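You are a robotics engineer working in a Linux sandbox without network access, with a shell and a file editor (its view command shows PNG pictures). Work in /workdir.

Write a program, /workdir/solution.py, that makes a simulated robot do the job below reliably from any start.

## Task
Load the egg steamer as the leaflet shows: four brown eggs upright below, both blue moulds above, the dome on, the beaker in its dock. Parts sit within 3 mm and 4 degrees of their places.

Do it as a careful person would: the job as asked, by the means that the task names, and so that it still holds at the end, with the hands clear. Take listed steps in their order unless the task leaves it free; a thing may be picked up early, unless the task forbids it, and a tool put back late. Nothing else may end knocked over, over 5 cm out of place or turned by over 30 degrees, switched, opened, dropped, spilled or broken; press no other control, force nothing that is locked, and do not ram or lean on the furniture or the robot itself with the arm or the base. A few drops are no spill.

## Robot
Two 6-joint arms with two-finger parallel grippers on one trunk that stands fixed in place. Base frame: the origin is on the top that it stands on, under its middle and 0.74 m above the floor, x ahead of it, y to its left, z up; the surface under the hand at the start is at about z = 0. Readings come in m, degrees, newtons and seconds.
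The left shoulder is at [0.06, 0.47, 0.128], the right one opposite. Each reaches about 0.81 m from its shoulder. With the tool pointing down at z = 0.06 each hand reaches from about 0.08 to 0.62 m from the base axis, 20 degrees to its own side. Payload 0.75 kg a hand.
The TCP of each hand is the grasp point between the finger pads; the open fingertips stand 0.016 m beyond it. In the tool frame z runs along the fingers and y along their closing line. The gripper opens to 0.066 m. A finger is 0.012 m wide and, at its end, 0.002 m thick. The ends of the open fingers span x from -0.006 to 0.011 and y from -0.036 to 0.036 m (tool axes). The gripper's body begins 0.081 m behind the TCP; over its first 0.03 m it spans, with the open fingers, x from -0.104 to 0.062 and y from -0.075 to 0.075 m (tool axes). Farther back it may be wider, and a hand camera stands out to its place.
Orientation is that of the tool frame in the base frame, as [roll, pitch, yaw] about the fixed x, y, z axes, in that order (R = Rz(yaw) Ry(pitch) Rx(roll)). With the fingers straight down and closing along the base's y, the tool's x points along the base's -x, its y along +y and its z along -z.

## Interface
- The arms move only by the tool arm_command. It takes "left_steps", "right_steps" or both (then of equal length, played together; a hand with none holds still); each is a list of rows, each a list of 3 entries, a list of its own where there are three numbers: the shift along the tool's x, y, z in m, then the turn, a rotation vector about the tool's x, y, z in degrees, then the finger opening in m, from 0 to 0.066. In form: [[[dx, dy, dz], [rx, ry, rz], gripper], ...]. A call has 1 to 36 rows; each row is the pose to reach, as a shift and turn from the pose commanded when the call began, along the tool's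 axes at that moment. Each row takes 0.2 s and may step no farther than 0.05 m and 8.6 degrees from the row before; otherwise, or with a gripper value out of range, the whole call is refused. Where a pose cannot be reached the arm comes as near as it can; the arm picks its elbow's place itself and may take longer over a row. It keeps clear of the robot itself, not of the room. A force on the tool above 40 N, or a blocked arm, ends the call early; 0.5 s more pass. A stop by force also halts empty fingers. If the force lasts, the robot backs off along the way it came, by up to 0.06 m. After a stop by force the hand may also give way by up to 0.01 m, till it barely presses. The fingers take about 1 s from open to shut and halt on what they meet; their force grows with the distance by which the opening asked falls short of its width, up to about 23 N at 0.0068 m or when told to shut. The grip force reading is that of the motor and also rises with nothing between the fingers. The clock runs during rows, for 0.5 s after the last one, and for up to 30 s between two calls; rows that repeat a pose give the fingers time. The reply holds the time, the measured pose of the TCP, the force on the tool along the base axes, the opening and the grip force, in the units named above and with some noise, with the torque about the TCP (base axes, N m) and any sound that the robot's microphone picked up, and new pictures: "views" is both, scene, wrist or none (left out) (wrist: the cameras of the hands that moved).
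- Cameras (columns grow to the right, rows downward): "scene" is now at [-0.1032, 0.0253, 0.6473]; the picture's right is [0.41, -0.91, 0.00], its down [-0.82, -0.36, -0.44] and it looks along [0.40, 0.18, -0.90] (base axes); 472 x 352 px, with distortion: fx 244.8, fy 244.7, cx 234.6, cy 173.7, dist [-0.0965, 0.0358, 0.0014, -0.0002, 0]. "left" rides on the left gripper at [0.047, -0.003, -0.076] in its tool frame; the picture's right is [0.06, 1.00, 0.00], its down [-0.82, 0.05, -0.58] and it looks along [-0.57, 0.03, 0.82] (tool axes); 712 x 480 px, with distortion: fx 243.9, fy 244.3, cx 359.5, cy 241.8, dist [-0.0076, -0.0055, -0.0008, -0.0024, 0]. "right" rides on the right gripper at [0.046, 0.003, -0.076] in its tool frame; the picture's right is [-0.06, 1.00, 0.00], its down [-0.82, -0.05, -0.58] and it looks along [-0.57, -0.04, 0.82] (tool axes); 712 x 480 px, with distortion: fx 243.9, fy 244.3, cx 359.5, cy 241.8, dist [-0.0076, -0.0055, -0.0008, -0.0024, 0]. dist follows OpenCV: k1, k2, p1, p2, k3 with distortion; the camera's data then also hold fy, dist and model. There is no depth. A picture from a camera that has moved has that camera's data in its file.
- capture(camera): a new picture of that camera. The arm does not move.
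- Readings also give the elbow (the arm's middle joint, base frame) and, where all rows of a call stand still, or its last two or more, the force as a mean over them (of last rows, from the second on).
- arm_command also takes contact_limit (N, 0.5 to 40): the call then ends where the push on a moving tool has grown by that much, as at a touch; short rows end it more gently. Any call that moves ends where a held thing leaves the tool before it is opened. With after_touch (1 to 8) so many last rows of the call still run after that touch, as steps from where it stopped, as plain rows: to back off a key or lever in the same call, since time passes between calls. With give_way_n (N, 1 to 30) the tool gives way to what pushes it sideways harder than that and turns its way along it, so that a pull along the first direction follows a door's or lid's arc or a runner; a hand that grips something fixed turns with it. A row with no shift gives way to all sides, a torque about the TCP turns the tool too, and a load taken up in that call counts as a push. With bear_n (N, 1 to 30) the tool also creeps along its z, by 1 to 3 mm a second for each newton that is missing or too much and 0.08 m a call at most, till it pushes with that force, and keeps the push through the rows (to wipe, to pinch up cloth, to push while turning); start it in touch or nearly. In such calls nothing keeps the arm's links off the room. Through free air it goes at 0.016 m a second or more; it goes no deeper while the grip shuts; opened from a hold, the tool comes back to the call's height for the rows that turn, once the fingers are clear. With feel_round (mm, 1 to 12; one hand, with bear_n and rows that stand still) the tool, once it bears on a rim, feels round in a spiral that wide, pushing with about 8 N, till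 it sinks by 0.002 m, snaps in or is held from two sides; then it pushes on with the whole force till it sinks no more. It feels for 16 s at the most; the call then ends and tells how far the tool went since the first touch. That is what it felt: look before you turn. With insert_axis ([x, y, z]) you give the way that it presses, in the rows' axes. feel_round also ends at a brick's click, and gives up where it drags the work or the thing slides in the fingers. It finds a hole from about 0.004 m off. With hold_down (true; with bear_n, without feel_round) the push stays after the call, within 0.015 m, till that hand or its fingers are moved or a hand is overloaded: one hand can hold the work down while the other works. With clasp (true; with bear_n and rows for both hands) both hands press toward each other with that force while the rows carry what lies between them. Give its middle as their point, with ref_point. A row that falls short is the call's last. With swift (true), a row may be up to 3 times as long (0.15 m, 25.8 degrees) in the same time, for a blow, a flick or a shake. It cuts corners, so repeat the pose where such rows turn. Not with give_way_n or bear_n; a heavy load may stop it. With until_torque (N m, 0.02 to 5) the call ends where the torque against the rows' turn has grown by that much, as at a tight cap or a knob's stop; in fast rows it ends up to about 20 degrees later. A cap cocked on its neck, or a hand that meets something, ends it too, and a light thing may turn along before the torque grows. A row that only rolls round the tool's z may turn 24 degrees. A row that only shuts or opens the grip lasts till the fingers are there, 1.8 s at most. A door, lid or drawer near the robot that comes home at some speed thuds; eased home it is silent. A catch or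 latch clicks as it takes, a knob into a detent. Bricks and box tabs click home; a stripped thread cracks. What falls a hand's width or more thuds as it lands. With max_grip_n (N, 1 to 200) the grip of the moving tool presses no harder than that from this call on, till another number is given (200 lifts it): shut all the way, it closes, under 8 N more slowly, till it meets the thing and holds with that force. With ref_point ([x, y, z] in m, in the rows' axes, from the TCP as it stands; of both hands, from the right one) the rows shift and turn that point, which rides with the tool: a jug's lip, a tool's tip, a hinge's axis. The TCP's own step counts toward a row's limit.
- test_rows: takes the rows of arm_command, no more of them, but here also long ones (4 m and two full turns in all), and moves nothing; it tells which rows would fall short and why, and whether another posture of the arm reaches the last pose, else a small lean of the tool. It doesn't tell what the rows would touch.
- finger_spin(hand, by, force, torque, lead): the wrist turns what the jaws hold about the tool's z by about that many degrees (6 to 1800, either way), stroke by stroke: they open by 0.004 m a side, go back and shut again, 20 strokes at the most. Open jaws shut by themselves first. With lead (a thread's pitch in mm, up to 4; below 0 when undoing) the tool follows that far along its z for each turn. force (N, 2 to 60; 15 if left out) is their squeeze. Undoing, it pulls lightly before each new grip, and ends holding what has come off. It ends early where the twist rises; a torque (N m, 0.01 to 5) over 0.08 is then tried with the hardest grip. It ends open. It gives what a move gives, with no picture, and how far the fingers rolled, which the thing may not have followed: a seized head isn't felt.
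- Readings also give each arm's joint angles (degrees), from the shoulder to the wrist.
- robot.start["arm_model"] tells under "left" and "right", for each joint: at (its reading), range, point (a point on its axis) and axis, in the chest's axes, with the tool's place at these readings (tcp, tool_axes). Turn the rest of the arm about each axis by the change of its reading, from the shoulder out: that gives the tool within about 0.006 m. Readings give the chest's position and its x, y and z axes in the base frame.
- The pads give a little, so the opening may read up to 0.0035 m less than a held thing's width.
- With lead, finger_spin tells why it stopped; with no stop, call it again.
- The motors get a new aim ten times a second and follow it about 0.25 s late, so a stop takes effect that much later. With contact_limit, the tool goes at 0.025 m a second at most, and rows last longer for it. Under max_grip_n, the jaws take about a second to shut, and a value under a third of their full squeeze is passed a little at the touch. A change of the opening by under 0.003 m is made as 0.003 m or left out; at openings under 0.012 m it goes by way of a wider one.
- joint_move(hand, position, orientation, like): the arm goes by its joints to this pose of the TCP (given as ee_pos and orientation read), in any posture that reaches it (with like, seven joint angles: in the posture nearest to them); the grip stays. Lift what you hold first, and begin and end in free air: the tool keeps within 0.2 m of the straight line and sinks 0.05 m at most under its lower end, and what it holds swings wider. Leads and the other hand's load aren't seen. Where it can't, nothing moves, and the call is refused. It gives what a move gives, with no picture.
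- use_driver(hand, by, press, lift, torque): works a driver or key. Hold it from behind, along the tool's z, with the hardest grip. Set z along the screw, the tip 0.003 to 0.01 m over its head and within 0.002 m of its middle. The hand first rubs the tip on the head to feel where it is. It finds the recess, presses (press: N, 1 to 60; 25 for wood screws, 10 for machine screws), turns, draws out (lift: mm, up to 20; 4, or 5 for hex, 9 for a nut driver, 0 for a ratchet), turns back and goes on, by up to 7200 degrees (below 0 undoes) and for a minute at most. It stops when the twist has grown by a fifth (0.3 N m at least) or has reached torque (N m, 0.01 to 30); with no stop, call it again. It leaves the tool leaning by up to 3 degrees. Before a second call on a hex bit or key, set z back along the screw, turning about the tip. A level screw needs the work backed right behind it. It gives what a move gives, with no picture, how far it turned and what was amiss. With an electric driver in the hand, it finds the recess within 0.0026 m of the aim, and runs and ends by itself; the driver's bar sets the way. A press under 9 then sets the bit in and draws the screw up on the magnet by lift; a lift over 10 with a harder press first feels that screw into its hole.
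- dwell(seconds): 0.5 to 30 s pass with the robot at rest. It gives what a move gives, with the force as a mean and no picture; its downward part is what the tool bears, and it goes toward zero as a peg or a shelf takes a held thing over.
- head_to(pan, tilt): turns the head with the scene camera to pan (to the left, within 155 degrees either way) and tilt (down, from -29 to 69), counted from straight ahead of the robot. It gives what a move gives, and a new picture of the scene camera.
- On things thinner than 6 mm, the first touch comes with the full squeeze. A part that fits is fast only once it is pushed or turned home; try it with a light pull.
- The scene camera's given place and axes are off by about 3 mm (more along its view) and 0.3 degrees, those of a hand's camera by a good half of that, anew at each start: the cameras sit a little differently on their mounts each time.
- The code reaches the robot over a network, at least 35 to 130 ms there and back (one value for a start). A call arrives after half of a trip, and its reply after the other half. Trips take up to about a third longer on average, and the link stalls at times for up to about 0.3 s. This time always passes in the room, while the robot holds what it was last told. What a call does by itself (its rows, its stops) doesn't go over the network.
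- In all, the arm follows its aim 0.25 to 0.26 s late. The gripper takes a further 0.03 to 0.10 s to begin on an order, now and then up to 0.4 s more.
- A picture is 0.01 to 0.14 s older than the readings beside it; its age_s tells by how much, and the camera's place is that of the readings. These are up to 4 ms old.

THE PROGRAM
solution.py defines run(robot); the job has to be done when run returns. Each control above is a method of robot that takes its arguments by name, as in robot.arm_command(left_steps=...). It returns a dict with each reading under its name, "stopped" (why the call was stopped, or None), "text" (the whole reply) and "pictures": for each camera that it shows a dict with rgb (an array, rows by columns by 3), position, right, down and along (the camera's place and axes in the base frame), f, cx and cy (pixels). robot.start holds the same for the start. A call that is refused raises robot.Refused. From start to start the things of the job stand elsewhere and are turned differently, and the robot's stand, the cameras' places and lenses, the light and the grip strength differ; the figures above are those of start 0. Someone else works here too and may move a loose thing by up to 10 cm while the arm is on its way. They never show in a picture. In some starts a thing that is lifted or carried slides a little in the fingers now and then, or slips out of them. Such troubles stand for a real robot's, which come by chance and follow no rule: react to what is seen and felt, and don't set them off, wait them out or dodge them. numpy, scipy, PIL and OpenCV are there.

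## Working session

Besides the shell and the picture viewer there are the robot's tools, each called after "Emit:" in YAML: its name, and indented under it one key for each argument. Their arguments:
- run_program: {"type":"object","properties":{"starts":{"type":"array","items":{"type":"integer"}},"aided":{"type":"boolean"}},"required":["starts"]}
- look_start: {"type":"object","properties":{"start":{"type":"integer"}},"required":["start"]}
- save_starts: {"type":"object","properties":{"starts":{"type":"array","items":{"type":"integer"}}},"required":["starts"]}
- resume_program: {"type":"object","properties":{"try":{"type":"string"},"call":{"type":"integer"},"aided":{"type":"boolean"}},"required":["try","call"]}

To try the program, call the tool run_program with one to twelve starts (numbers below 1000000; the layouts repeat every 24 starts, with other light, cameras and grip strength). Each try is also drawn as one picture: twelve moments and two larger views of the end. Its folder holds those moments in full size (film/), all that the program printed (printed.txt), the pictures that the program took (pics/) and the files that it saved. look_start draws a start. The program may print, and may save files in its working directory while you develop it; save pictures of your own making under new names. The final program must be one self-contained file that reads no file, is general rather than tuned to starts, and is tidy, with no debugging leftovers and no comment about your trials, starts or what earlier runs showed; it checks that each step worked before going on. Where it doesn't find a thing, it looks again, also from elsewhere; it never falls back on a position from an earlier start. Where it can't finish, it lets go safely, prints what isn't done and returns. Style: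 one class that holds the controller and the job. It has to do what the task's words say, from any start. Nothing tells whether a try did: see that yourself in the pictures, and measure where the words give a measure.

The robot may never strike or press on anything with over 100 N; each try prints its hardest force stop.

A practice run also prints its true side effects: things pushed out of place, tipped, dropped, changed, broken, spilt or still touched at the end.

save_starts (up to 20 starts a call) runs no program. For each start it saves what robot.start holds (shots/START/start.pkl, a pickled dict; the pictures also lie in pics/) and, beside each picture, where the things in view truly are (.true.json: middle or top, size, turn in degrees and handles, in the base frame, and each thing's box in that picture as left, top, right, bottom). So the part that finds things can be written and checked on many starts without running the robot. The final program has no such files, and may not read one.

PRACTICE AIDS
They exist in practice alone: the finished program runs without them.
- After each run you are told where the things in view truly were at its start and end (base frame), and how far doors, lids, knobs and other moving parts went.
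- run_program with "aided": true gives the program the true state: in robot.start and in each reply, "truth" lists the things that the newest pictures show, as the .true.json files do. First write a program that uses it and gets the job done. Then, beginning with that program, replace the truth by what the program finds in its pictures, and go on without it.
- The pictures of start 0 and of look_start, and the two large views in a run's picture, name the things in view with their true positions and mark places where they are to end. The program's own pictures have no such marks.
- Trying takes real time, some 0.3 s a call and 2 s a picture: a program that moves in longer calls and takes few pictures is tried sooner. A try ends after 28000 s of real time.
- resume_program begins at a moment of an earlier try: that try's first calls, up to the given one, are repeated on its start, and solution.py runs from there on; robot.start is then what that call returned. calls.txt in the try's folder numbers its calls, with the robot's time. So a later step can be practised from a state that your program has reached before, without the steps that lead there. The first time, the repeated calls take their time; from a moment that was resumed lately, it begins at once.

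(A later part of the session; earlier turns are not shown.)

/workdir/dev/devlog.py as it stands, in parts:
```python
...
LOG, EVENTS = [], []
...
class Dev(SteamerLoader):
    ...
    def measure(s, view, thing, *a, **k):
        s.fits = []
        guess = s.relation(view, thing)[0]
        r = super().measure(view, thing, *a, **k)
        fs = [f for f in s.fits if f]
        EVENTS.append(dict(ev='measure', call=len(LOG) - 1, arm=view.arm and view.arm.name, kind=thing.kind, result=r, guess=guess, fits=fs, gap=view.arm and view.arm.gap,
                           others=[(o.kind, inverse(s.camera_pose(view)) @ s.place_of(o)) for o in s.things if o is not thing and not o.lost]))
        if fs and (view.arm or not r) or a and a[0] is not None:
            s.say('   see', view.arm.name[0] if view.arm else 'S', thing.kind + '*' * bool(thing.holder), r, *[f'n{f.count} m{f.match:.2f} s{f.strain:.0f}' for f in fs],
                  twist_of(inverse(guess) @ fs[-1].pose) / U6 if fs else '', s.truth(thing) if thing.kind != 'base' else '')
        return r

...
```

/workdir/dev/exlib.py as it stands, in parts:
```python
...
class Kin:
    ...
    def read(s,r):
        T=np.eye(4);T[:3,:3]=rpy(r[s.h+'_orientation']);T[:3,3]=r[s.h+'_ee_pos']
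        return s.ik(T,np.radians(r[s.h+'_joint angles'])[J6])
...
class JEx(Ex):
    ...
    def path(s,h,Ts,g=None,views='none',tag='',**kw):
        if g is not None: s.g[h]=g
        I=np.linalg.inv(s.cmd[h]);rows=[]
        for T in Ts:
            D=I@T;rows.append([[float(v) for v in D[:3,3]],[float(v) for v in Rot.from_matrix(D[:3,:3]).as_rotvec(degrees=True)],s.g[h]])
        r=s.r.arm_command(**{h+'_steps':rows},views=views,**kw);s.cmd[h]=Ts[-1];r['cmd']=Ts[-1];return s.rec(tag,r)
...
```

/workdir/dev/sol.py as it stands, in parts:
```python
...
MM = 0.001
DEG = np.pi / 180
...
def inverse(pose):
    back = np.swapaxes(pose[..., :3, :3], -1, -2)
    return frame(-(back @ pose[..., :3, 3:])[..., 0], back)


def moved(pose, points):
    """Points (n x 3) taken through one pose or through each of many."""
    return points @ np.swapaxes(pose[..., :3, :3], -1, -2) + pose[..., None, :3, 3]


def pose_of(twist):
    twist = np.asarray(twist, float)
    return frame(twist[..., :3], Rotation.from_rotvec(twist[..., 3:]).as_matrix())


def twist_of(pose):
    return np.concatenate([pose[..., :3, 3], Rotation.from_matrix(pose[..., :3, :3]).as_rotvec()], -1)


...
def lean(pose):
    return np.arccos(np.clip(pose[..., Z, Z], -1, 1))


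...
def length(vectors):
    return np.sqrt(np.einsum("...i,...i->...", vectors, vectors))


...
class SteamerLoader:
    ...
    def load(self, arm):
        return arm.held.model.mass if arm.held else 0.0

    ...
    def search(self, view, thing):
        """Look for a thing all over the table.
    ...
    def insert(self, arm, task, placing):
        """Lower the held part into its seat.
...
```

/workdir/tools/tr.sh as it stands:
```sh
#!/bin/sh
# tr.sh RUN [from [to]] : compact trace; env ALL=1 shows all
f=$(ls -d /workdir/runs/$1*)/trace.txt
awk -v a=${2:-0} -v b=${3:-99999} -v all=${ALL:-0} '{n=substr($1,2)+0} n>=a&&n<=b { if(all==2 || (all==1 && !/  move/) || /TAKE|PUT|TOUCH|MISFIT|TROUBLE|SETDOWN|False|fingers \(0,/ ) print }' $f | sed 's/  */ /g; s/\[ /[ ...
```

```bash
cd /workdir; cat > /tmp/s29.py <<'E'
import sys; sys.path.insert(0,'/workdir/tools')
from rp import *
for run in sys.argv[1:]:
    R=load(run);H={}
    for c,(n,kw,r) in enumerate(R.LOG):
        for t in r.get('truth') or []:
            if 'brown' in t['name'] and .062<t['centre'][2]<.072:
                k=next((k for k in H if length(np.array(k)-t['centre'][:2])<.012),None) or tuple(t['centre'][:2])
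                L=H.setdefault(k,[])
                if not L or L[-1][2]!=t['tilt']: L.append([c,c,t['tilt']])
                L[-1][1]=c
    print(run,len(R.LOG))
    for k,L in H.items(): print('  ',k,' '.join(f'{a}-{b}:{t}' for a,b,t in L))
E
python /tmp/s29.py 033_start50 033_start53
```

```text
033_start50 337
   (0.416, 0.125) 67-82:0 91-185:3 186-208:4 209-336:5
   (0.358, 0.194) 113-336:1
   (0.356, 0.125) 138-336:0
   (0.419, 0.191) 162-177:5 186-200:2 208-336:1
033_start53 403
   (0.317, 0.293) 67-117:2 118-264:3 265-402:4
   (0.38, 0.228) 92-115:1 116-186:2 187-402:3
   (0.377, 0.296) 115-343:0
   (0.32, 0.225) 140-141:1 142-264:0 265-402:1
```

```bash
cd /workdir; cat > /tmp/s30.py <<'E'
import sys; sys.path.insert(0,'/workdir/tools')
from rp import *
import glob,os,re,collections
rows=[]
for run in [os.path.basename(d) for p in sys.argv[1:] for d in sorted(glob.glob(f'/workdir/runs/{p}*'))]:
    L=open(f'/workdir/runs/{run}/trace.txt').read().split('\n');cur=None
    for l in L:
        m=re.search(r'see \w egg(\*?) True.*tilt (\d+)',l)
        if 'TAKE' in l and 'STANCE' not in l:
            cur=None
            if ' egg ' in l:
                z=float(re.search(r'egg \[(.*?)\]',l)[1].split()[2]);cur=dict(run=run[1:3]+'/'+run[9:],src='T' if z<1.5 else 'H' if z<6 else 'R',lean=int(l.split()[-1]),before=last,held=[],after=[],call=int(l[1:].split()[0]));rows.append(cur)
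        elif m:
            last=int(m[2])
            if cur: cur['held' if m[1] else 'after'].append(last)
        elif cur and 'MISFIT egg ' in l:
            cur['est']=float(re.search(r'egg \[(.*?)\]',l)[1].split()[2]);cur['true']=int(re.search(r'tilt (\d+)',l)[1]);cur=None
rows=[r for r in rows if 'est' in r and len(r['held'])>=3 and r['before']<20]
for src in 'THR':
    R=[r for r in rows if r['src']==src];print(src,len(R))
    for name,f in dict(before=lambda r:r['before'],lifted=lambda r:r['held'][0],hover=lambda r:r['held'][1],touch=lambda r:r['held'][-1],final=lambda r:r['true']).items():
        print('   ',name.ljust(7),np.bincount([min(f(r),7) for r in R],minlength=8))
for t in range(7): print('true',t,'est',np.sort([r['est'] for r in rows if r['true']==t])[::-1][:14], 'n',sum(r['true']==t for r in rows))
for r in rows:
    if r['true']>=3: print(r)
E
python /tmp/s30.py 027 030 033
```

```text
T 73
    before  [73  0  0  0  0  0  0  0]
    lifted  [24 29 19  1  0  0  0  0]
    hover   [21 35 13  4  0  0  0  0]
    touch   [24 39  8  2  0  0  0  0]
    final   [21 37 11  3  1  0  0  0]
H 30
    before  [30  0  0  0  0  0  0  0]
    lifted  [26  4  0  0  0  0  0  0]
    hover   [23  6  1  0  0  0  0  0]
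    touch   [19 11  0  0  0  0  0  0]
    final   [23  7  0  0  0  0  0  0]
R 10
    before  [1 2 4 0 1 1 0 1]
    lifted  [1 2 3 1 1 1 0 1]
    hover   [1 1 7 1 0 0 0 0]
    touch   [1 3 5 1 0 0 0 0]
    final   [1 3 5 1 0 0 0 0]
true 0 est [3.2 2.2 2.1 1.9 1.9 1.7 1.7 1.6 1.5 1.5 1.5 1.4 1.3 1.3] n 45
true 1 est [3.  2.9 2.6 2.3 2.3 2.1 2.1 2.1 2.1 2.  1.8 1.8 1.7 1.7] n 47
true 2 est [3.8 3.8 3.5 3.4 2.4 2.2 2.2 1.8 1.7 1.7 1.4 1.2 1.2 1.2] n 16
true 3 est [2.8 2.2 1.8 1.5] n 4
true 4 est [3.2] n 1
true 5 est [] n 0
true 6 est [] n 0
{'run': '27/33', 'src': 'T', 'lean': 0, 'before': 0, 'held': [2, 3, 3], 'after': [3, 3], 'call': 59, 'est': 2.8, 'true': 3}
{'run': '27/39', 'src': 'T', 'lean': 0, 'before': 0, 'held': [0, 3, 3], 'after': [3, 3], 'call': 58, 'est': 1.8, 'true': 3}
{'run': '30/24', 'src': 'T', 'lean': 12, 'before': 0, 'held': [2, 3, 2], 'after': [4, 4], 'call': 148, 'est': 3.2, 'true': 4}
{'run': '33/48', 'src': 'T', 'lean': 0, 'before': 0, 'held': [1, 1, 0], 'after': [3, 3], 'call': 104, 'est': 2.2, 'true': 3}
{'run': '33/50', 'src': 'R', 'lean': 3, 'before': 0, 'held': [0, 3, 3], 'after': [3, 3], 'call': 80, 'est': 1.5, 'true': 3}
```

```bash
cd /workdir; cat dev/src/p3_vision.py | sed -n 1,200p
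```

```text
# ---------------------------------------------------------------------------- vision

EDGE_WAYS = 8
NUDGE = 1e-5
NUDGES = pose_of(np.vstack([np.zeros(6), NUDGE * np.eye(6)]))


def camera_as_read(picture):
    axes = np.array([picture["right"], picture["down"], picture["along"]]).T
    return frame(picture["position"], Rotation.from_matrix(axes).as_matrix())


def view_of(picture):
    """A picture's lens and pixels. The maps made from it are added when they are first needed."""
    smooth = cv2.GaussianBlur(picture["rgb"].astype(np.float32), (0, 0), 0.6)
    grain = float(np.median(length(smooth[::4, 1::4] - smooth[::4, :-1:4][:, :smooth[:, 1::4].shape[1]])))
    return Record(focal=np.array([picture["f"], picture["fy"]]), centre=np.array([picture["cx"], picture["cy"]]),
                  distortion=picture["dist"], smooth=smooth, faintest=max(1.6, 1.5 * grain),
                  masked=np.zeros(smooth.shape[:2], np.uint8), edge_map=None, colour_maps=None)


def project(view, points):
    """Pixels of points given in the camera's frame."""
    flat = points[..., :2] / np.maximum(points[..., 2:], 0.004)
    k1, k2, p1, p2, k3 = view.distortion
    bent = flat * np.minimum(1, 1.8 / (length(flat)[..., None] + 1e-9))
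    x, y = bent[..., X], bent[..., Y]
    r2 = x * x + y * y
    gain = 1 + r2 * (k1 + r2 * (k2 + r2 * k3))
    skew = np.stack([2 * p1 * x * y + p2 * (r2 + 2 * x * x), p1 * (r2 + 2 * y * y) + 2 * p2 * x * y], -1)
    return (flat * gain[..., None] + skew) * view.focal + view.centre


def cells(view, pixels):
    rows, columns = view.masked.shape
    return (np.clip(pixels[..., 1] + 0.5, 0, rows - 1).astype(int),
            np.clip(pixels[..., 0] + 0.5, 0, columns - 1).astype(int))


def in_sight(view, pixels):
    inside = ((pixels > 3) & (pixels < np.array(view.masked.shape[::-1]) - 4)).all(-1)
    return inside & (view.masked[cells(view, pixels)] == 0)


def mask_bodies(view, bodies, border):
    """Leave out of the view what these convex bodies (points in the camera's frame) cover."""
    for points in bodies:
        if (points[:, Z] > 0.01).any():
            hull = cv2.convexHull(np.clip(project(view, points), -5000, 5000).astype(np.int32))
            cv2.fillConvexPoly(view.masked, hull, 1)
            cv2.polylines(view.masked, [hull], True, 1, 2 * border)


def silhouette(points, eye):
    """Evenly spaced points round a convex body as the eye sees it, and the way the outline runs at each."""
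    sight = unit(points.mean(0) - eye)
    across = unit(np.cross(sight, (0.6, 0.8, 0.01)))
    rays = points - eye
    flat = rays @ np.c_[across, np.cross(across, sight)] / np.maximum(rays @ sight, 0.004)[:, None]
    hull = cv2.convexHull(flat.astype(np.float32), returnPoints=False)[:, 0]
    corners, flat = points[np.r_[hull, hull[0]]], flat[np.r_[hull, hull[0]]]
    run = np.r_[0, np.cumsum(length(np.diff(flat, axis=0)))] * length(points.mean(0) - eye)
    marks = np.linspace(0, run[-1], max(40, int(run[-1] / (4 * MM))), endpoint=False)
    behind, here, ahead = (np.stack([np.interp((marks + step) % run[-1], run, axis) for axis in corners.T], -1)
                           for step in (-1.5 * MM, 0, 1.5 * MM))
    return here, unit(ahead - behind)


def unblocked(points, eye, blockers):
    """Blockers are (pose of this thing in their frame, their solids)."""
    free = np.ones(len(points), bool)
    for into, solids in blockers:
        free &= ~hidden_by(solids, moved(into, points), moved(into, eye[None])[0], 0.8 * MM)
    return free


def visible_edges(view, model, pose, blockers):
    """Points on the edges that show of a thing at this pose in the camera's frame, their ways and tints."""
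    eye = inverse(pose)[:3, 3]
    drawing = model.far if length(eye) / view.focal[0] > 1.7 * MM and unit(eye)[Z] > 0.5 else model.near
    rims = drawing.rims
    facing = (unit(eye - rims[:, :3]) * rims[:, 3:6]).sum(1)
    rims = rims[(facing >= rims[:, 9]) & (facing <= rims[:, 10]) & (eye[Z] > rims[:, Z])]
    rims = rims[~hidden_by(model.solids, rims[:, :3], eye, -0.5 * MM)]
    rows = [np.c_[rims[:, :3], np.cross((0, 0, 1), rims[:, 3:6]), rims[:, 6:9]]]
    for points, tint in drawing.bodies:
        points, ways = silhouette(points, eye)
        rows.append(np.c_[points, ways, np.tile(tint, (len(points), 1))])
    rows = np.vstack(rows)
    rows = rows[in_sight(view, project(view, moved(pose, rows[:, :3])))]
    rows = rows[unblocked(rows[:, :3], eye, blockers)]
    return rows[:, :3], rows[:, 3:6], rows[:, 6:]


def edge_normals(view, pose, points, ways):
    """Pixels of edge points, their outward normals, and how a twist of the thing moves them along these."""
    pixels = project(view, moved(pose @ NUDGES, points))
    along = unit(project(view, moved(pose, points + NUDGE * ways)) - pixels[0])
    normals = np.c_[-along[:, 1], along[:, 0]]
    return pixels[0], normals, ((pixels[1:] - pixels[0]) * normals).sum(-1).T / NUDGE


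def edge_offsets(view, pixels, normals, tints, reach):
    """How far along each normal a fitting edge lies, in pixels, and whether there is one."""
    steps = np.arange(-reach - 1, reach + 1.01, 0.5)
    line = pixels[:, None] + steps[:, None] * normals[:, None]
    along = np.c_[-normals[:, 1], normals[:, 0]][:, None]
    lanes = [cv2.remap(view.smooth, (line + side * along).astype(np.float32), None, cv2.INTER_CUBIC,
                       borderMode=cv2.BORDER_REPLICATE) for side in (-1.5, 0, 1.5)]
    mean = sum(lanes) / 3
    change = mean[:, 2:] - mean[:, :-2]
    strength = length(change)
    slant = length(lanes[2] - lanes[0])[:, 1:-1] / 3
    fitting = ((change * tints[:, None]).sum(-1) >= -0.1 * strength) & (strength > view.faintest) & (slant < 0.45 * strength)
    before, here, after = strength[:, :-2], strength[:, 1:-1], strength[:, 2:]
    score = ((here >= after) & (here > before) & fitting[:, 1:-1]) * np.sqrt(here) * np.exp(-(steps[2:-2] / reach) ** 2)
    best = np.arange(len(pixels)), score.argmax(1)
    peak = 0.25 * (before[best] - after[best]) / np.minimum(before[best] + after[best] - 2 * here[best], -1e-6)
    return steps[2:-2][best[1]] + np.clip(peak, -0.5, 0.5), score[best] > 0


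def fit_edges(view, model, pose, guess, doubt, blockers, reaches=(3, 2, 1.5, 1.5)):
    """Draw a thing's pose in the camera's frame onto the picture's edges, held near the guess by its doubt.

    The picture's evidence comes back as: slopes @ (twist from the fitted pose) = pulls, with unit noise.
    """
    stiffness = np.linalg.inv(doubt)
    for reach in reaches:
        points, ways, tints = visible_edges(view, model, pose, blockers)
        if len(points) < 12:
            return None
        pixels, normals, slopes = edge_normals(view, pose, points, ways)
        offsets, found = edge_offsets(view, pixels, normals, tints, reach)
        astray = twist_of(inverse(guess) @ pose)
        trust = found * min(1, 30 / len(points)) / 0.25 ** 2
        step = np.zeros(6)
        for tolerance in np.array([0.8, 0.5, 0.3, 0.25]) * reach:
            weights = trust / (1 + ((offsets - slopes @ step) / tolerance) ** 2)
            step = np.linalg.solve(slopes.T * weights @ slopes + stiffness,
                                   slopes.T * weights @ offsets - stiffness @ astray)
        pose = pose @ pose_of(step)
    misses = offsets - slopes @ step
    evidence = np.linalg.qr(np.sqrt(weights)[:, None] * np.c_[slopes, misses], mode="r")[:6]
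    astray += step
    return Record(pose=pose, slopes=evidence[:, :6], pulls=evidence[:, 6], count=len(points),
                  match=float(np.mean(found * np.exp(-(misses / 0.7) ** 2))), strain=astray @ stiffness @ astray)


def fit_bias(view, model, pose):
    """Blur and small faults of a shape bias a fit by a share of a pixel, which matters most for its depth."""
    sight = inverse(pose @ model.middle)[:3, 3]
    blur = np.hypot(0.3 * length(sight) / view.focal[0], 0.2 * MM)
    bias = spread(blur / MM, np.hypot(blur / model.radius / DEG, 0.1))
    bias[:3, :3] += np.outer(sight, sight) * (1.6 * blur / model.radius) ** 2
    bias[3:5, 3:5] *= 3
    across = unit(np.cross(sight, (0, 0, 1)))
    bias[3:, 3:] += np.outer(across, across) * model.nod ** 2
    return seen_from(inverse(model.middle), bias)


def edge_map(view):
    """For each of a few ways that an edge can run, every pixel's distance from the nearest such edge."""
    if view.edge_map is None:
        soft = cv2.GaussianBlur(view.smooth, (0, 0), 0.8)
        slopes = np.stack([cv2.Sobel(soft, -1, 1, 0), cv2.Sobel(soft, -1, 0, 1)])
        strongest = (slopes ** 2).sum(0).argmax(-1)
        dx, dy = np.take_along_axis(slopes, strongest[None, ..., None], -1)[..., 0]
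        edges = cv2.Canny((4 * dx).astype(np.int16), (4 * dy).astype(np.int16), 18 * view.faintest, 32 * view.faintest,
                          L2gradient=True) > 0
        rows, columns = np.nonzero(edges & (view.masked == 0))
        ways = np.arctan2(dy[rows, columns], dx[rows, columns])
        view.edge_map = np.empty((EDGE_WAYS, *edges.shape), np.float32)
        for index in range(EDGE_WAYS):
            alike = abs(wrapped(ways - index * np.pi / EDGE_WAYS, np.pi)) < 20 * DEG
            blank = np.ones(edges.shape, np.uint8)
            blank[rows[alike], columns[alike]] = 0
            view.edge_map[index] = cv2.distanceTransform(blank, cv2.DIST_L2, 3)
    return view.edge_map


def likely_poses(view, model, guess, doubt, blockers, count=4):
    """A few poses within the doubt about the guess at which the thing's edges lie near the picture's."""
    points, ways, _ = visible_edges(view, model, guess, blockers)
    if len(points) < 12:
        return []
    random = np.random.default_rng(0)
    chosen = random.permutation(len(points))[:110]
    points = points[chosen]
    normals = edge_normals(view, guess, points, ways[chosen])[1]
    layers = np.round(np.arctan2(normals[:, 1], normals[:, 0]) / np.pi * EDGE_WAYS).astype(int) % EDGE_WAYS
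    root = np.linalg.cholesky(doubt).T

    def rate(draws, tolerance):
        pixels = project(view, moved(guess @ pose_of(draws @ root), points))
        near = 1 / (1 + (edge_map(view)[(layers, *cells(view, pixels))] / tolerance) ** 2)
        return np.where(in_sight(view, pixels), near, 0.3).mean(-1) - 0.003 * (draws ** 2).sum(-1), pixels

    def distinct_best(scores, pixels, number, apart):
        best = []
        while len(best) < number and scores.max() > -1:
```

```bash
cd /workdir; cat > /tmp/s31.py <<'E'
import sys; sys.path.insert(0,'/workdir/tools')
from rp import *
import glob,os,re,pickle
rows=[]
for run in [os.path.basename(d) for p in sys.argv[1:] for d in sorted(glob.glob(f'/workdir/runs/{p}*'))]:
    R=load(run);F=[e for e in R.EV if e['ev']=='fit' and e['kind']=='egg'];MV=[e for e in R.EV if e['ev']=='move']
    for a,b in zip(F,F[1:]):
        if b['held'] and not a['held'] and a['arm'] and a['slot']==b['slot'] and a['place'][2,3]<.0015 and lean(a['place'])<.1:
            mv=[m for m in MV if a['call']<m['call']<b['call']]
            close=mv[-2]['got'];lift=mv[-1]['got']
            P=a['camera']@a['fit'].pose;g=np.array([[0,0,.03]])
            y0=moved(inverse(close)@P,g)[0];H=inverse(lift)@b['camera']@b['fit'].pose;y1=moved(H,g)[0]
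            # vision-only tilt: undo the prior
            f=b['fit'];A=f.slopes.T@f.slopes+np.diag(1/np.r_[.05,.05,.05,.3,.3,.01]**2);Hv=H@pose_of(np.linalg.solve(A,f.slopes.T@f.pulls))
            ax=lift[:3,:3]@Hv[:3,2];ty=ax@lift[:3,1]/DEG;tx=ax@np.cross(lift[:3,1],(0,0,1))/DEG
            t=[t for t in R.LOG[b['call']][2]['truth'] if 'brown' in t['name']];t=min(t,key=lambda t:length(t['centre']-lift[:3,3]))
            rows.append((int(run[9:]),y0[1]*1e3,y1[1]*1e3,(y1-y0)[1]*1e3,(y1-y0)[0]*1e3,ty,tx,t['tilt'],180-lean(close)/DEG,(mv[-2]['got']-mv[-2]['goal'])[:3,3]@close[:3,1]*1e3))
r=np.array(rows);pickle.dump(r,open('/tmp/s31.pk','wb'))
print('start y_before y_held dy dx vis_ty vis_tx true lean servo_miss_y')
print(r[np.argsort(r[:,3])][::2].round(1))
print('sd',r.std(0).round(2),'mean',r.mean(0).round(2))
print('corr |dy| true',np.corrcoef(abs(r[:,3]),r[:,7])[0,1],'|y0|',np.corrcoef(abs(r[:,1]),r[:,7])[0,1],'|vis|',np.corrcoef(abs(r[:,5]),r[:,7])[0,1],'dy vis',np.corrcoef(r[:,3],r[:,5])[0,1],np.polyfit(r[:,3],r[:,5],1))
E
python /tmp/s31.py 027 030 033
```

```text
start y_before y_held dy dx vis_ty vis_tx true lean servo_miss_y
[[24.   1.4 -1.  -2.5  0.5 -0.2  0.5  2.  12.1 -0.6]
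 [24.   1.2 -0.1 -1.3  2.  -0.8  0.9  1.   0.3 -1.4]
 [33.   0.8 -0.3 -1.1 -1.9  0.1  4.6  2.   0.1 -0.6]
 [37.   0.6 -0.3 -0.9 -0.3 -0.7  1.5  0.   0.1 -0.5]
 [36.   0.9  0.1 -0.8 -0.9  0.2  1.9  1.   0.1 -0.9]
 [43.   0.7 -0.1 -0.8 -0.4 -0.8  2.   1.   0.2 -0.7]
 [33.   0.7 -0.  -0.7  0.3  0.8  0.5  1.  11.9 -0.6]
 [27.   0.6 -0.  -0.6  1.3  0.   2.9  0.   0.4 -0.5]
 [53.   0.4 -0.2 -0.6  0.2  0.6  3.7  2.   0.2 -0.4]
 [50.   1.   0.4 -0.6 -0.6 -1.1  3.1  0.   0.3 -0.6]
 [38.   0.9  0.4 -0.6 -0.4  0.9  1.5  1.   0.2 -0.7]
 [41.  -0.1 -0.6 -0.5 -0.9 -0.6  0.6  0.   0.   0.1]
 [27.   0.2 -0.2 -0.5 -0.1 -0.7  3.   2.  36.  -0.4]
 [44.   0.1 -0.3 -0.5  1.   1.6  1.8  1.  12.  -0.1]
 [51.   0.1 -0.3 -0.4 -1.   2.4  2.1  2.   0.3 -0. ]
 [30.  -0.  -0.4 -0.3  0.6  0.3  1.3  0.   0.1  0.2]
 [33.   0.2 -0.  -0.2 -0.2 -0.2  0.1  0.  12.  -0.2]
 [47.   0.4  0.2 -0.1 -0.8  3.2  0.7  2.   0.2 -0.4]
 [45.  -0.5 -0.6 -0.1  0.  -0.2  1.4  0.   0.1  0.6]
 [34.   0.3  0.2 -0.1 -1.   0.9  3.6  1.   0.  -0.3]
 [35.   0.   0.   0.   2.1 -0.7  1.3  1.   0.1  0. ]
 [48.   0.3  0.3  0.1 -2.2  1.3  4.9  0.  11.8 -0.1]
 [32.   0.5  0.6  0.1 -0.4  0.9  1.2  1.   0.2 -0.6]
 [41.  -0.5 -0.3  0.1 -0.4  0.5  1.2  0.   0.1  0.3]
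 [36.   0.2  0.4  0.1 -1.   0.9  2.2  0.  12.  -0.2]
 [51.  -0.2 -0.   0.2 -0.   0.7  1.6  2.   0.3  0.4]
 [28.  -0.3  0.   0.3 -0.1  1.5  1.5  1.   0.1  0.5]
 [53.  -0.8 -0.5  0.3 -0.6  1.1  1.5  2.   0.3  0.9]
 [45.  -0.6 -0.3  0.3 -0.1 -0.1  2.6  0.   0.2  0.6]
 [35.   0.1  0.4  0.4 -0.5  0.8  1.   1.   0.2 -0.2]
 [52.  -0.1  0.2  0.4 -0.6  0.1  3.1  0.   0.2  0.1]
 [51.  -0.6 -0.2  0.4 -3.4  2.1  2.5  1.  36.2  0.8]
 [48.  -0.9 -0.5  0.5 -0.   0.5  2.9  0.  12.1  0.4]
 [26.  -0.7 -0.2  0.5 -3.8  1.5  2.8  1.  24.1  0.9]
 [37.  -0.9 -0.3  0.6 -0.  -0.3  1.9  0.   0.2  0.9]
 [38.  -0.2  0.4  0.6  0.2  1.3 -0.4  2.   0.1  0.1]
 [26.  -0.8 -0.2  0.6 -1.2 -0.5  1.1  1.  12.   0.9]
 [38.   0.2  0.8  0.6 -1.1 -0.7  2.4  0.   0.4 -0.2]
 [40.  -0.7  0.   0.7 -0.   1.9  0.2  2.   0.   0.8]
 [50.   0.1  0.8  0.7 -1.4  0.9  2.4  1.  23.9  0.1]
 [40.  -0.6  0.2  0.8 -1.7  1.5  3.8  1.  12.2  0.7]
 [31.  -0.7  0.2  0.9 -0.2  0.8  0.9  0.   0.2  0.5]
 [43.  -1.1 -0.1  1.  -2.2  3.4  3.   3.  23.8  1. ]
 [46.  -0.5  0.6  1.1  0.7  0.8  2.3  1.  24.1  0.4]
 [29.  -1.2  0.   1.2 -0.3  1.8  1.4  2.   0.1  1. ]
 [40.  -0.6  0.6  1.2 -1.9 -0.1  4.7  0.  12.   0.7]
 [38.  -0.8  0.5  1.3  0.6  0.7  2.5  2.   0.2  0.6]
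 [38.  -0.9  0.9  1.8  0.4  3.4  0.8  3.   0.4  1.1]]
sd [8.58 0.59 0.46 0.76 0.97 1.13 1.1  0.81 8.86 0.57] mean [38.82 -0.06  0.04  0.1  -0.47  0.43  1.83  0.94  5.01  0.12]
corr |dy| true 0.381433149790229 |y0| 0.14788146738482624 |vis| 0.6124196782377547 dy vis 0.47984558163930197 [0.71 0.36]
```

```bash
cd /workdir; cat > /tmp/s32.py <<'E'
import sys; sys.path.insert(0,'/workdir/tools')
from rp import *
import glob,os,re,collections
C=collections.Counter();N=collections.Counter()
for run in [os.path.basename(d) for p in sys.argv[1:] for d in sorted(glob.glob(f'/workdir/runs/{p}*'))]:
    R=load(run)
    for e in R.EV:
        if e['ev']=='fit':
            f=e['fit'];k=(e['kind']+'*'*e['held'],'S' if not e['arm'] else 'w');N[k]+=1
            if f.strain>min(.4*f.count,25):
                C[k]+=1
                if e['arm']: print(run[1:3],run[9:],e['call'],k[0],f'n{f.count} m{f.match:.2f} s{f.strain:.0f}',np.any(f.slack),np.round(twist_of(inverse(e['guess'])@f.pose)/np.repeat([MM,DEG],3),1))
print({k:(C[k],N[k]) for k in N if C[k]})
E
python /tmp/s32.py 030 033 | cut -c1-200
```

```text
30 30 48 base n23 m0.68 s11 False [-1.1  0.1  3.  -0.1 -0.3  0. ]
30 32 269 base n34 m0.62 s15 False [ 1.6 -2.4  2.9  1.1  0.2 -0.1]
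30 32 273 base n23 m0.56 s13 False [ 1.3 -2.5  2.3  1.  -0.2  0. ]
30 35 293 base n30 m0.77 s15 False [-1.5  2.4  3.1 -0.9 -0.1 -0.3]
30 35 295 base n27 m0.69 s13 False [-0.2  2.2  2.  -0.9  0.  -0.1]
30 38 48 rack* n119 m0.41 s34 False [ 1.2 -0.8 -1.5 -0.6 -2.2 -0.6]
30 38 171 rack n22 m0.99 s38 False [ 1.8  0.7  5.7 -0.5 -1.3  0. ]
33 35 252 base n26 m0.81 s11 False [ 0.7  0.3 -0.7  0.1  0.1  0.6]
33 38 37 base n22 m0.70 s12 False [-2.2 -0.1  2.9  0.1 -0.4 -0. ]
33 44 34 base n20 m0.72 s9 False [-1.9  0.9  2.4  0.1 -0.6  0. ]
33 44 239 base n45 m0.79 s22 False [ 1.  -3.2  4.   1.  -0.2 -0. ]
33 46 95 rack n29 m0.89 s12 False [-0.6  1.   0.3 -0.3  0.7 -0.2]
33 48 262 base n32 m0.45 s14 False [ 1.3 -2.5  3.2  1.   0.1 -0. ]
33 48 266 base n31 m0.45 s20 False [ 1.5 -3.1  3.2  1.3 -0.3  0.1]
33 49 101 egg* n26 m0.69 s11 False [-2.5  2.5 -0.2  5.7  5.4 -0.4]
33 50 69 egg* n25 m0.62 s10 False [-2.3 -0.7 -0.5 -0.8  5.9 -0.1]
33 50 227 rack n21 m0.97 s25 False [-1.2  1.4  4.2  1.   0.2  0.5]
33 50 262 base n41 m0.53 s17 False [-1.  -3.6 -0.8  0.7  0.4 -0.3]
33 51 267 rack n22 m0.98 s26 False [ 0.7  0.9  6.7 -1.2 -0.5  0.2]
33 52 258 holder n28 m0.86 s47 False [ 4.1 -4.3 -2.8 -0.6 -0.2  0.5]
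33 53 158 rack n24 m0.97 s20 False [-2.3  1.4  3.4  0.9  0.3  0.4]
33 53 225 rack n22 m0.98 s16 False [ 0.6 -0.5  4.3 -0.7 -0.7 -0.7]
33 54 36 base n20 m0.72 s8 False [-1.1  0.2  2.6 -0.1 -0.3  0. ]
33 54 40 base n25 m0.61 s10 False [-2.2 -1.   2.  -0.  -0.3 -0.1]
{('egg', 'S'): (4, 403), ('base', 'w'): (14, 1191), ('base', 'S'): (1, 254), ('rack', 'w'): (6, 613), ('rack*', 'w'): (1, 100), ('egg*', 'w'): (2, 288), ('holder', 'w'): (1, 59)}
```

```bash
cd /workdir; for s in 35 51; do echo == $s; grep -E -B7 "TROUBLE the mould" runs/033_start$s/trace.txt | grep -v " move " | sed 's/  */ /g; s/\[ /[/g; s/ \]/]/g' | cut -c1-160; done; grep -h "MISFIT mould " runs/03[03]*/trace.txt | sed 's/  */ /g; s/\[ /[/g; s/ \]/]/g' | awk '{print $7}' | sort -n | tr '\n' ' '; echo;  grep -h "MISFIT beaker " runs/03[03]*/trace.txt | sed 's/  */ /g; s/\[ /[/g; s/ \]/]/g' | awk '{print $5,$6,$7"|"}' | sort -n | tr '\n' ' '
```

```text
== 35
[210 t345] MISFIT mould* [0.7 0.8 1.8 0.] [0.7 -0.4 0.8 -1.7 0.3] | true [390. 287. 128.] tilt 11 est-true [-3.1 5.2 -2.5]
[211 t347] fingers (0.05366666666666667,) gap 0.054 0.1
[214 t350] see l tier True n205 m0.83 s1 [-0.1 0.3 -0.4 0. 0.2 -0.1] | true [390. 251. 99.] tilt 0 est-true [-1.1 5.5 -1.]
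[214 t350] see l mould True n69 m0.89 s3 [1.8 -1.4 3.9 -2. -4.8 -0.2] | true [389. 286. 128.] tilt 10 est-true [-1.7 5.4 -4.3]
[214 t350] MISFIT mould [1.5 0.3 5. 0.] [-1.9 -2. -0.6 -3.4 3.7] | true [389. 286. 128.] tilt 10 est-true [-1.7 5.4 -4.3]
[214 t350] TROUBLE the mould doesn't sit well
--
[232 t374] fingers (0.05366666666666667,) gap 0.054 0.0
[235 t378] see l base True n51 m0.66 s3 [0.2 0.2 -1.5 -0.1 -0.2 0.1] 
[235 t378] see l tier True n183 m0.90 s3 [0.6 0.6 0.6 0.2 0. 0.2] | true [389. 251. 99.] tilt 0 est-true [-0.4 5.2 0.1]
[235 t378] see l mould True n62 m0.89 s6 [-2.2 2.8 5.7 5.2 3.9 0.2] | true [386. 288. 127.] tilt 9 est-true [0.1 4.2 -2.6]
[235 t378] MISFIT mould [0.4 0.5 7.4 0.] [2. 0.5 -1. 3.4 -6.6] | true [386. 288. 127.] tilt 9 est-true [0.1 4.2 -2.6]
[235 t378] TROUBLE the mould doesn't sit well
== 51
[303 t451] fingers (0.05366666666666667,) gap 0.054 0.0
[306 t454] see l base None n18 m0.99 s1 [-0.6 0.1 -0.7 0. 0.1 0.1] 
[306 t454] see l tier True n290 m0.92 s0 [0.1 -0.1 -0. 0.1 0. -0.1] | true [390. 150. 99.] tilt 0 est-true [4. 6.8 -2.]
[306 t454] see l mould True n68 m0.83 s3 [-2.5 3. 3.7 2. 3.6 -0.3] | true [387. 115. 127.] tilt 6 est-true [5.7 5.2 -4.8]
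[306 t454] MISFIT mould [0.4 0.3 5.7 0.] [0.5 1. -0.8 4.5 -3.4] | true [387. 115. 127.] tilt 6 est-true [5.7 5.2 -4.8]
[306 t454] TROUBLE the mould doesn't sit well
0.1 0.2 0.2 0.2 0.2 0.2 0.3 0.3 0.3 0.3 0.3 0.3 0.3 0.4 0.4 0.4 0.4 0.4 0.4 0.4 0.5 0.5 0.5 0.5 0.6 0.6 0.7 0.7 0.7 0.8 0.8 0.8 0.8 0.8 0.9 0.9 0.9 0.9 0.9 0.9 1. 1. 1.2 1.5 5. 5.7 7.4 8.6 
[0.3 0.1 0.9| [0.3 0.6 0.6| [0.3 1.3 0.3| [0.3 1.8 1.2| [0.4 0.1 0.4| [0.6 0.2 0.5| [0.6 0.8 0.6| [0.8 0.3 0.4| [0.8 0.5 0.6| [1. 0.2 0.2| [1. 0.2 0.7| [1. 0.5 0.9| [1. 1.2 0.3| [1.1 0.5 0.2| [1.1 0.6 0.2| [1.1 1. 0.1| [1.5 0.5 0.6| [1.5 1. 0.3| [1.6 0.6 0.| [1.7 1.7 0.3| [2.3 0.7 0.9| [3.2 1.9 0.7| 
```

```bash
cd /workdir; n=$(grep -m1 "PUT .* beaker" runs/033_start35/trace.txt | sed 's/^\[\([0-9]*\).*/\1/'); ALL=1 C=165 tools/tr.sh 033_start35 $n 999 | grep -v "None $" | grep -v errors; ALL=1 C=150 tools/tr.sh 033_start49 0 30 | grep -E "base|TROUBLE"
```

```text
[286 t454] see l base True n34 m0.85 s4 [0.6 -0.4 1.4 0.3 0.2 -0.2] 
[286 t454] see l beaker* True n63 m0.91 s0 [-0.7 0.2 -1.2 0.4 0.2 0.1] | true [223. 174. 61.] tilt 0 est-true [0.4 4.4 -0.7]
[286 t454] PUT left beaker 0 0.0 0 effort 0.61 joints [-52.7 39.2 66.5 21.9 94.7 45.4]
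[288 t457] see l base True n97 m0.72 s10 [-2.1 0.6 -0.4 0. 0.7 -0.2] 
[290 t460] see l base True n45 m0.64 s4 [-0.8 0.4 -1. -0.3 0.1 -0.2] 
[290 t460] see l beaker* True n63 m0.82 s0 [0. 0.1 -1.1 0.1 -0.1 -0.1] | true [397. 148. 73.] tilt 0 est-true [0.9 4.9 0.6]
[295 t466] TOUCH 18.3
[296 t466] see l base True n55 m0.48 s2 n56 m0.45 s0 [-0.6 0. -0.4 -0. 0. -0.4] 
[296 t466] see l beaker* True n62 m0.90 s2 [-1. 1. 0.4 1. 0.9 0.] | true [397. 148. 54.] tilt 1 est-true [1.5 5.3 -0.]
[296 t466] MISFIT beaker* [0.9 16. 0.7 0.] [0.6 1. 16. 0.7 0.2] | true [397. 148. 54.] tilt 1 est-true [1.5 5.3 -0.]
[298 t468] see l base True n48 m0.63 s1 [-0.3 -0.3 -0.3 -0.1 0.1 -0.2] 
[298 t468] see l beaker* True n63 m0.89 s0 [-0.2 0.2 0.4 0.2 0.2 -0.] | true [397. 148. 71.] tilt 0 est-true [1. 5.1 0.1]
[302 t474] TOUCH 16.2
[303 t474] see l base True n56 m0.50 s1 n56 m0.48 s0 [-0.3 0.2 -0.1 -0. 0. -0.3] 
[303 t474] see l beaker* True n63 m0.88 s2 [-1.2 0.9 2.7 0.8 1.2 0.1] | true [398. 148. 54.] tilt 1 est-true [1. 5.2 -1.6]
[303 t474] MISFIT beaker* [1.4 14.4 0.8 0.] [0.9 1.2 14.4 0.7 0.3] | true [398. 148. 54.] tilt 1 est-true [1. 5.2 -1.6]
[305 t475] see l base True n53 m0.54 s0 n54 m0.53 s0 [-0.2 -0. -0.2 -0.1 0.1 -0.2] 
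[305 t475] see l beaker* True n63 m0.89 s1 [-0.3 0.1 2.4 0.2 0.4 0.] | true [397. 146. 72.] tilt 0 est-true [1.3 5.2 -1.2]
[309 t481] TOUCH 14.8
[310 t481] see l base True n56 m0.50 s0 n56 m0.50 s0 [-0.2 -0.1 -0.1 -0.1 0.1 -0.1] 
[310 t481] see l beaker* True n64 m0.88 s3 [-0.9 -0. 4.4 0. 0.9 -0.] | true [398. 149. 54.] tilt 0 est-true [0.9 4.5 -3.1]
[310 t481] MISFIT beaker* [1.3 13. 0.1 0.] [0.9 1. 13. 0.1 0.] | true [398. 149. 54.] tilt 0 est-true [0.9 4.5 -3.1]
[312 t483] see l base True n51 m0.58 s0 n51 m0.58 s0 [0. 0.1 0.1 -0.1 0. -0.] 
[312 t483] see l beaker* True n63 m0.89 s2 [-0.2 -0. 3.9 -0. 0.3 -0.1] | true [398. 147. 74.] tilt 0 est-true [0.9 5.1 -2.9]
[318 t490] TOUCH -0.5
[319 t490] see l base True n56 m0.45 s2 n56 m0.46 s0 [-0.5 -0. 0. -0.1 -0.1 -0.2] 
[319 t490] see l beaker* True n63 m0.90 s3 [-0.7 1.4 3.6 1.5 0.8 -0.1] | true [396. 148. 38.] tilt 1 est-true [1.2 5.1 -2.1]
[319 t490] MISFIT beaker* [0.5 0.8 0.9 0.] [-0.4 -0.1 -2.1 0.8 0.4] | true [396. 148. 38.] tilt 1 est-true [1.2 5.1 -2.1]
[320 t492] fingers (0.042166666666666665,) gap 0.0426 0.0
[323 t496] see l base True n77 m0.74 s2 [0.2 0.3 0.2 0.2 -0.4 -0.1] 
[323 t496] see l beaker True n70 m0.87 s1 [0.5 0.6 3.3 -1.1 -0.5 0.] | true [396. 149. 38.] tilt 0 est-true [1.3 5.3 -2.4]
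[323 t496] MISFIT beaker [1.1 1. 0.1 0.] [-1.2 -0.1 -2.4 0. 0.1] | true [396. 149. 38.] tilt 0 est-true [1.3 5.3 -2.4]
[5 t10] search S base False [9000. 9000. 0.] 0 [0.2, 0.18, 0.18]
[6 t10] search S base False [9000. 9000. 0.] 0 [0.24, 0.19, 0.18]
[8 t22] search l base False [9000. 9000. 0.] 0 [0.09, 0.08, 0.07]
[10 t28] search l base False [9000. 9000. 0.] 0 [0.16, 0.14, 0.13]
[12 t34] search l base False [9000. 9000. 0.] 0 [0.21, 0.15, 0.07]
[14 t39] search l base False [9000. 9000. 0.] 0 [0.12, 0.1, 0.1]
[17 t45] search r base False [9000. 9000. 0.] 0 [0.18, 0.16, 0.16]
[19 t49] search r base False [9000. 9000. 0.] 0 [0.19, 0.18, 0.18]
[21 t55] search r base False [9000. 9000. 0.] 0 [0.13, 0.11, 0.09]
[23 t60] search r base False [9000. 9000. 0.] 0 [0.11, 0.1, 0.09]
[24 t64] TROUBLE the base isn't found
[25 t64] search S base True [379.5 263.2 0.] -81 [0.64, 0.46, 0.44]
[27 t70] VOTE base -81 -> -81 [125. 15. 103. 5.] True
[27 t70] see l base True n372 m0.74 s1 [0.8 1. 1.5 0.2 0. 0.2] 
[29 t75] VOTE base -81 -> -81 [268. -13. 227. -17.] False
[29 t75] see l base True n421 m0.74 s7 [2.9 1.3 1.1 -0.1 -0. -0.1] 
```

```bash
cd /workdir; ALL=1 C=130 tools/tr.sh 033_start49 0 26 | grep -E "search S|False n|see S" | head -40; sed -n 215,270p dev/src/p3_vision.py
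```

```text
[5 t10] search S leaflet True [523.4 288.4 0.] -1 [0.41, 0.11, 0.09]
[5 t10] search S base False [9000. 9000. 0.] 0 [0.2, 0.18, 0.18]
[5 t10] search S holder True [249.2 10.6 0.] 83 [0.54, 0.1, 0.06]
[5 t10] search S rack True [429. 456.6 0.] 91 [0.58, 0.18, 0.14]
[5 t10] search S dome True [242.7 603.9 0.] -175 [0.62, 0.41, 0.27]
[5 t10] search S tier True [430.5 13.9 0.] 93 [0.55, 0.54, 0.3]
[5 t10] search S pan True [244.2 438.8 0.] 89 [0.73, 0.51, 0.26]
[5 t10] search S egg True [164.4 131.1 0.] 0 [0.89, 0.88, 0.84]
[5 t10] search S egg True [108. 198.1 0.] 0 [0.88, 0.84, 0.65]
[5 t10] search S egg True [210.9 -19.9 3.] 0 [0.84, 0.65, 0.65]
[5 t10] search S egg True [284.9 41. 3.] 0 [0.65, 0.65]
[5 t10] search S mould True [112. 317.1 0.] 0 [0.8, 0.75, 0.12]
[5 t10] search S mould True [224. 306. 0.] 0 [0.75, 0.12, 0.05]
[5 t10] search S beaker True [257.4 174.8 0.] 0 [0.38, 0.38, 0.37]
[6 t10] search S base False [9000. 9000. 0.] 0 [0.24, 0.19, 0.18]
[25 t64] search S base True [379.5 263.2 0.] -81 [0.64, 0.46, 0.44]

def best_fit(view, model, guess, doubt, blockers, wide, hints=()):
    """The best fit from the guess itself, from the hints and, in a wide search, from other likely poses."""
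    starts = [guess, *hints] + (likely_poses(view, model, guess, doubt, blockers) if wide else [])
    fits = [fit_edges(view, model, start, guess, doubt, blockers) for start in starts]
    fits = [fit for fit in fits if fit]
    most = max((fit.count for fit in fits), default=0)
    return max(fits, key=lambda fit: fit.match * (fit.count / most) ** 0.3 - 0.003 * fit.strain, default=None)


def colour_maps(view, camera):
    """How well each pixel goes with each named colour. The table's own colour is the measure."""
    if view.colour_maps is None:
        logs = np.log(view.smooth + 8)
        tones = np.stack([logs[..., 0] - logs[..., 1], logs[..., 2] - logs[..., 1], logs[..., 1]], -1)
        pixels = project(view, moved(inverse(camera), grid(np.arange(0.03, 0.52, 0.01), np.arange(-0.3, 0.7, 0.01), [0])))
        table = tones[cells(view, pixels[in_sight(view, pixels)])]
        if len(table) < 20:
            table = tones[::8, ::8].reshape(-1, 3)
        table = table[table[:, 1] - table[:, 0] >= np.median(table[:, 1] - table[:, 0])]
        tones -= np.median(table[table[:, 2] >= np.percentile(table[:, 2], 30)], 0)
        likeness = {name: 1 / (1 + (((tones[..., None, :] - np.float32(mean)) / np.float32(width)) ** 2).sum(-1).min(-1) / 8) ** 3
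                    for name, (mean, width) in COLOURS.items()}
        view.colour_maps = {name: 1.2 * like / (like + sum(likeness[rival] for rival in RIVALS.get(name, ["table"])) + 0.2)
                            for name, like in likeness.items()}
    return view.colour_maps


def colour_scores(view, camera, model, poses):
    """How well the colours go with the thing at each of these poses in the base frame; 1 at best."""
    maps = colour_maps(view, camera)
    total = 0
    for colour, points, weight in model.patches:
        pixels = project(view, moved(inverse(camera) @ poses, points))
        total = total + weight * np.where(in_sight(view, pixels), maps[colour][cells(view, pixels)], 0.2).mean(-1)
    return total / sum(weight for _, _, weight in model.patches if weight > 0)


def colour_candidates(view, camera, model, spots, count):
    """Upright poses at a few of these spots (n x 3) where the colours suggest the thing, each in all quarter turns."""
    colour, points, _ = model.patches[0]
    pixels = project(view, moved(inverse(camera) @ frame(spots), points[::2]))
    promise = (colour_maps(view, camera)[colour][cells(view, pixels)] * in_sight(view, pixels)).mean(-1)
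    spots = spots[promise > 0.5 * promise.max()]
    turns = np.arange(0, model.period, 12 * DEG) if model.period else [0.0]
    quarters = np.arange(0, model.period - DEG, np.pi / 2) if model.period else [0.0]
    candidates = []
    if len(spots):
        scores = np.stack([colour_scores(view, camera, model, frame(spots, about(Z, turn))) for turn in turns], -1)
        while len(candidates) < count * len(quarters) and scores.max() > 0.1:
            spot, turn = np.unravel_index(scores.argmax(), scores.shape)
            candidates += [frame(spots[spot], about(Z, turns[turn] + quarter)) for quarter in quarters]
            scores[length(spots - spots[spot]) < max(0.025, 0.4 * model.radius)] = 0
    return candidates
```

View /workdir/runs/033_start49/pics/005_scene.png

```text
The path /workdir/runs/033_start49/pics/005_scene.png does not exist. Please provide a valid path.
```

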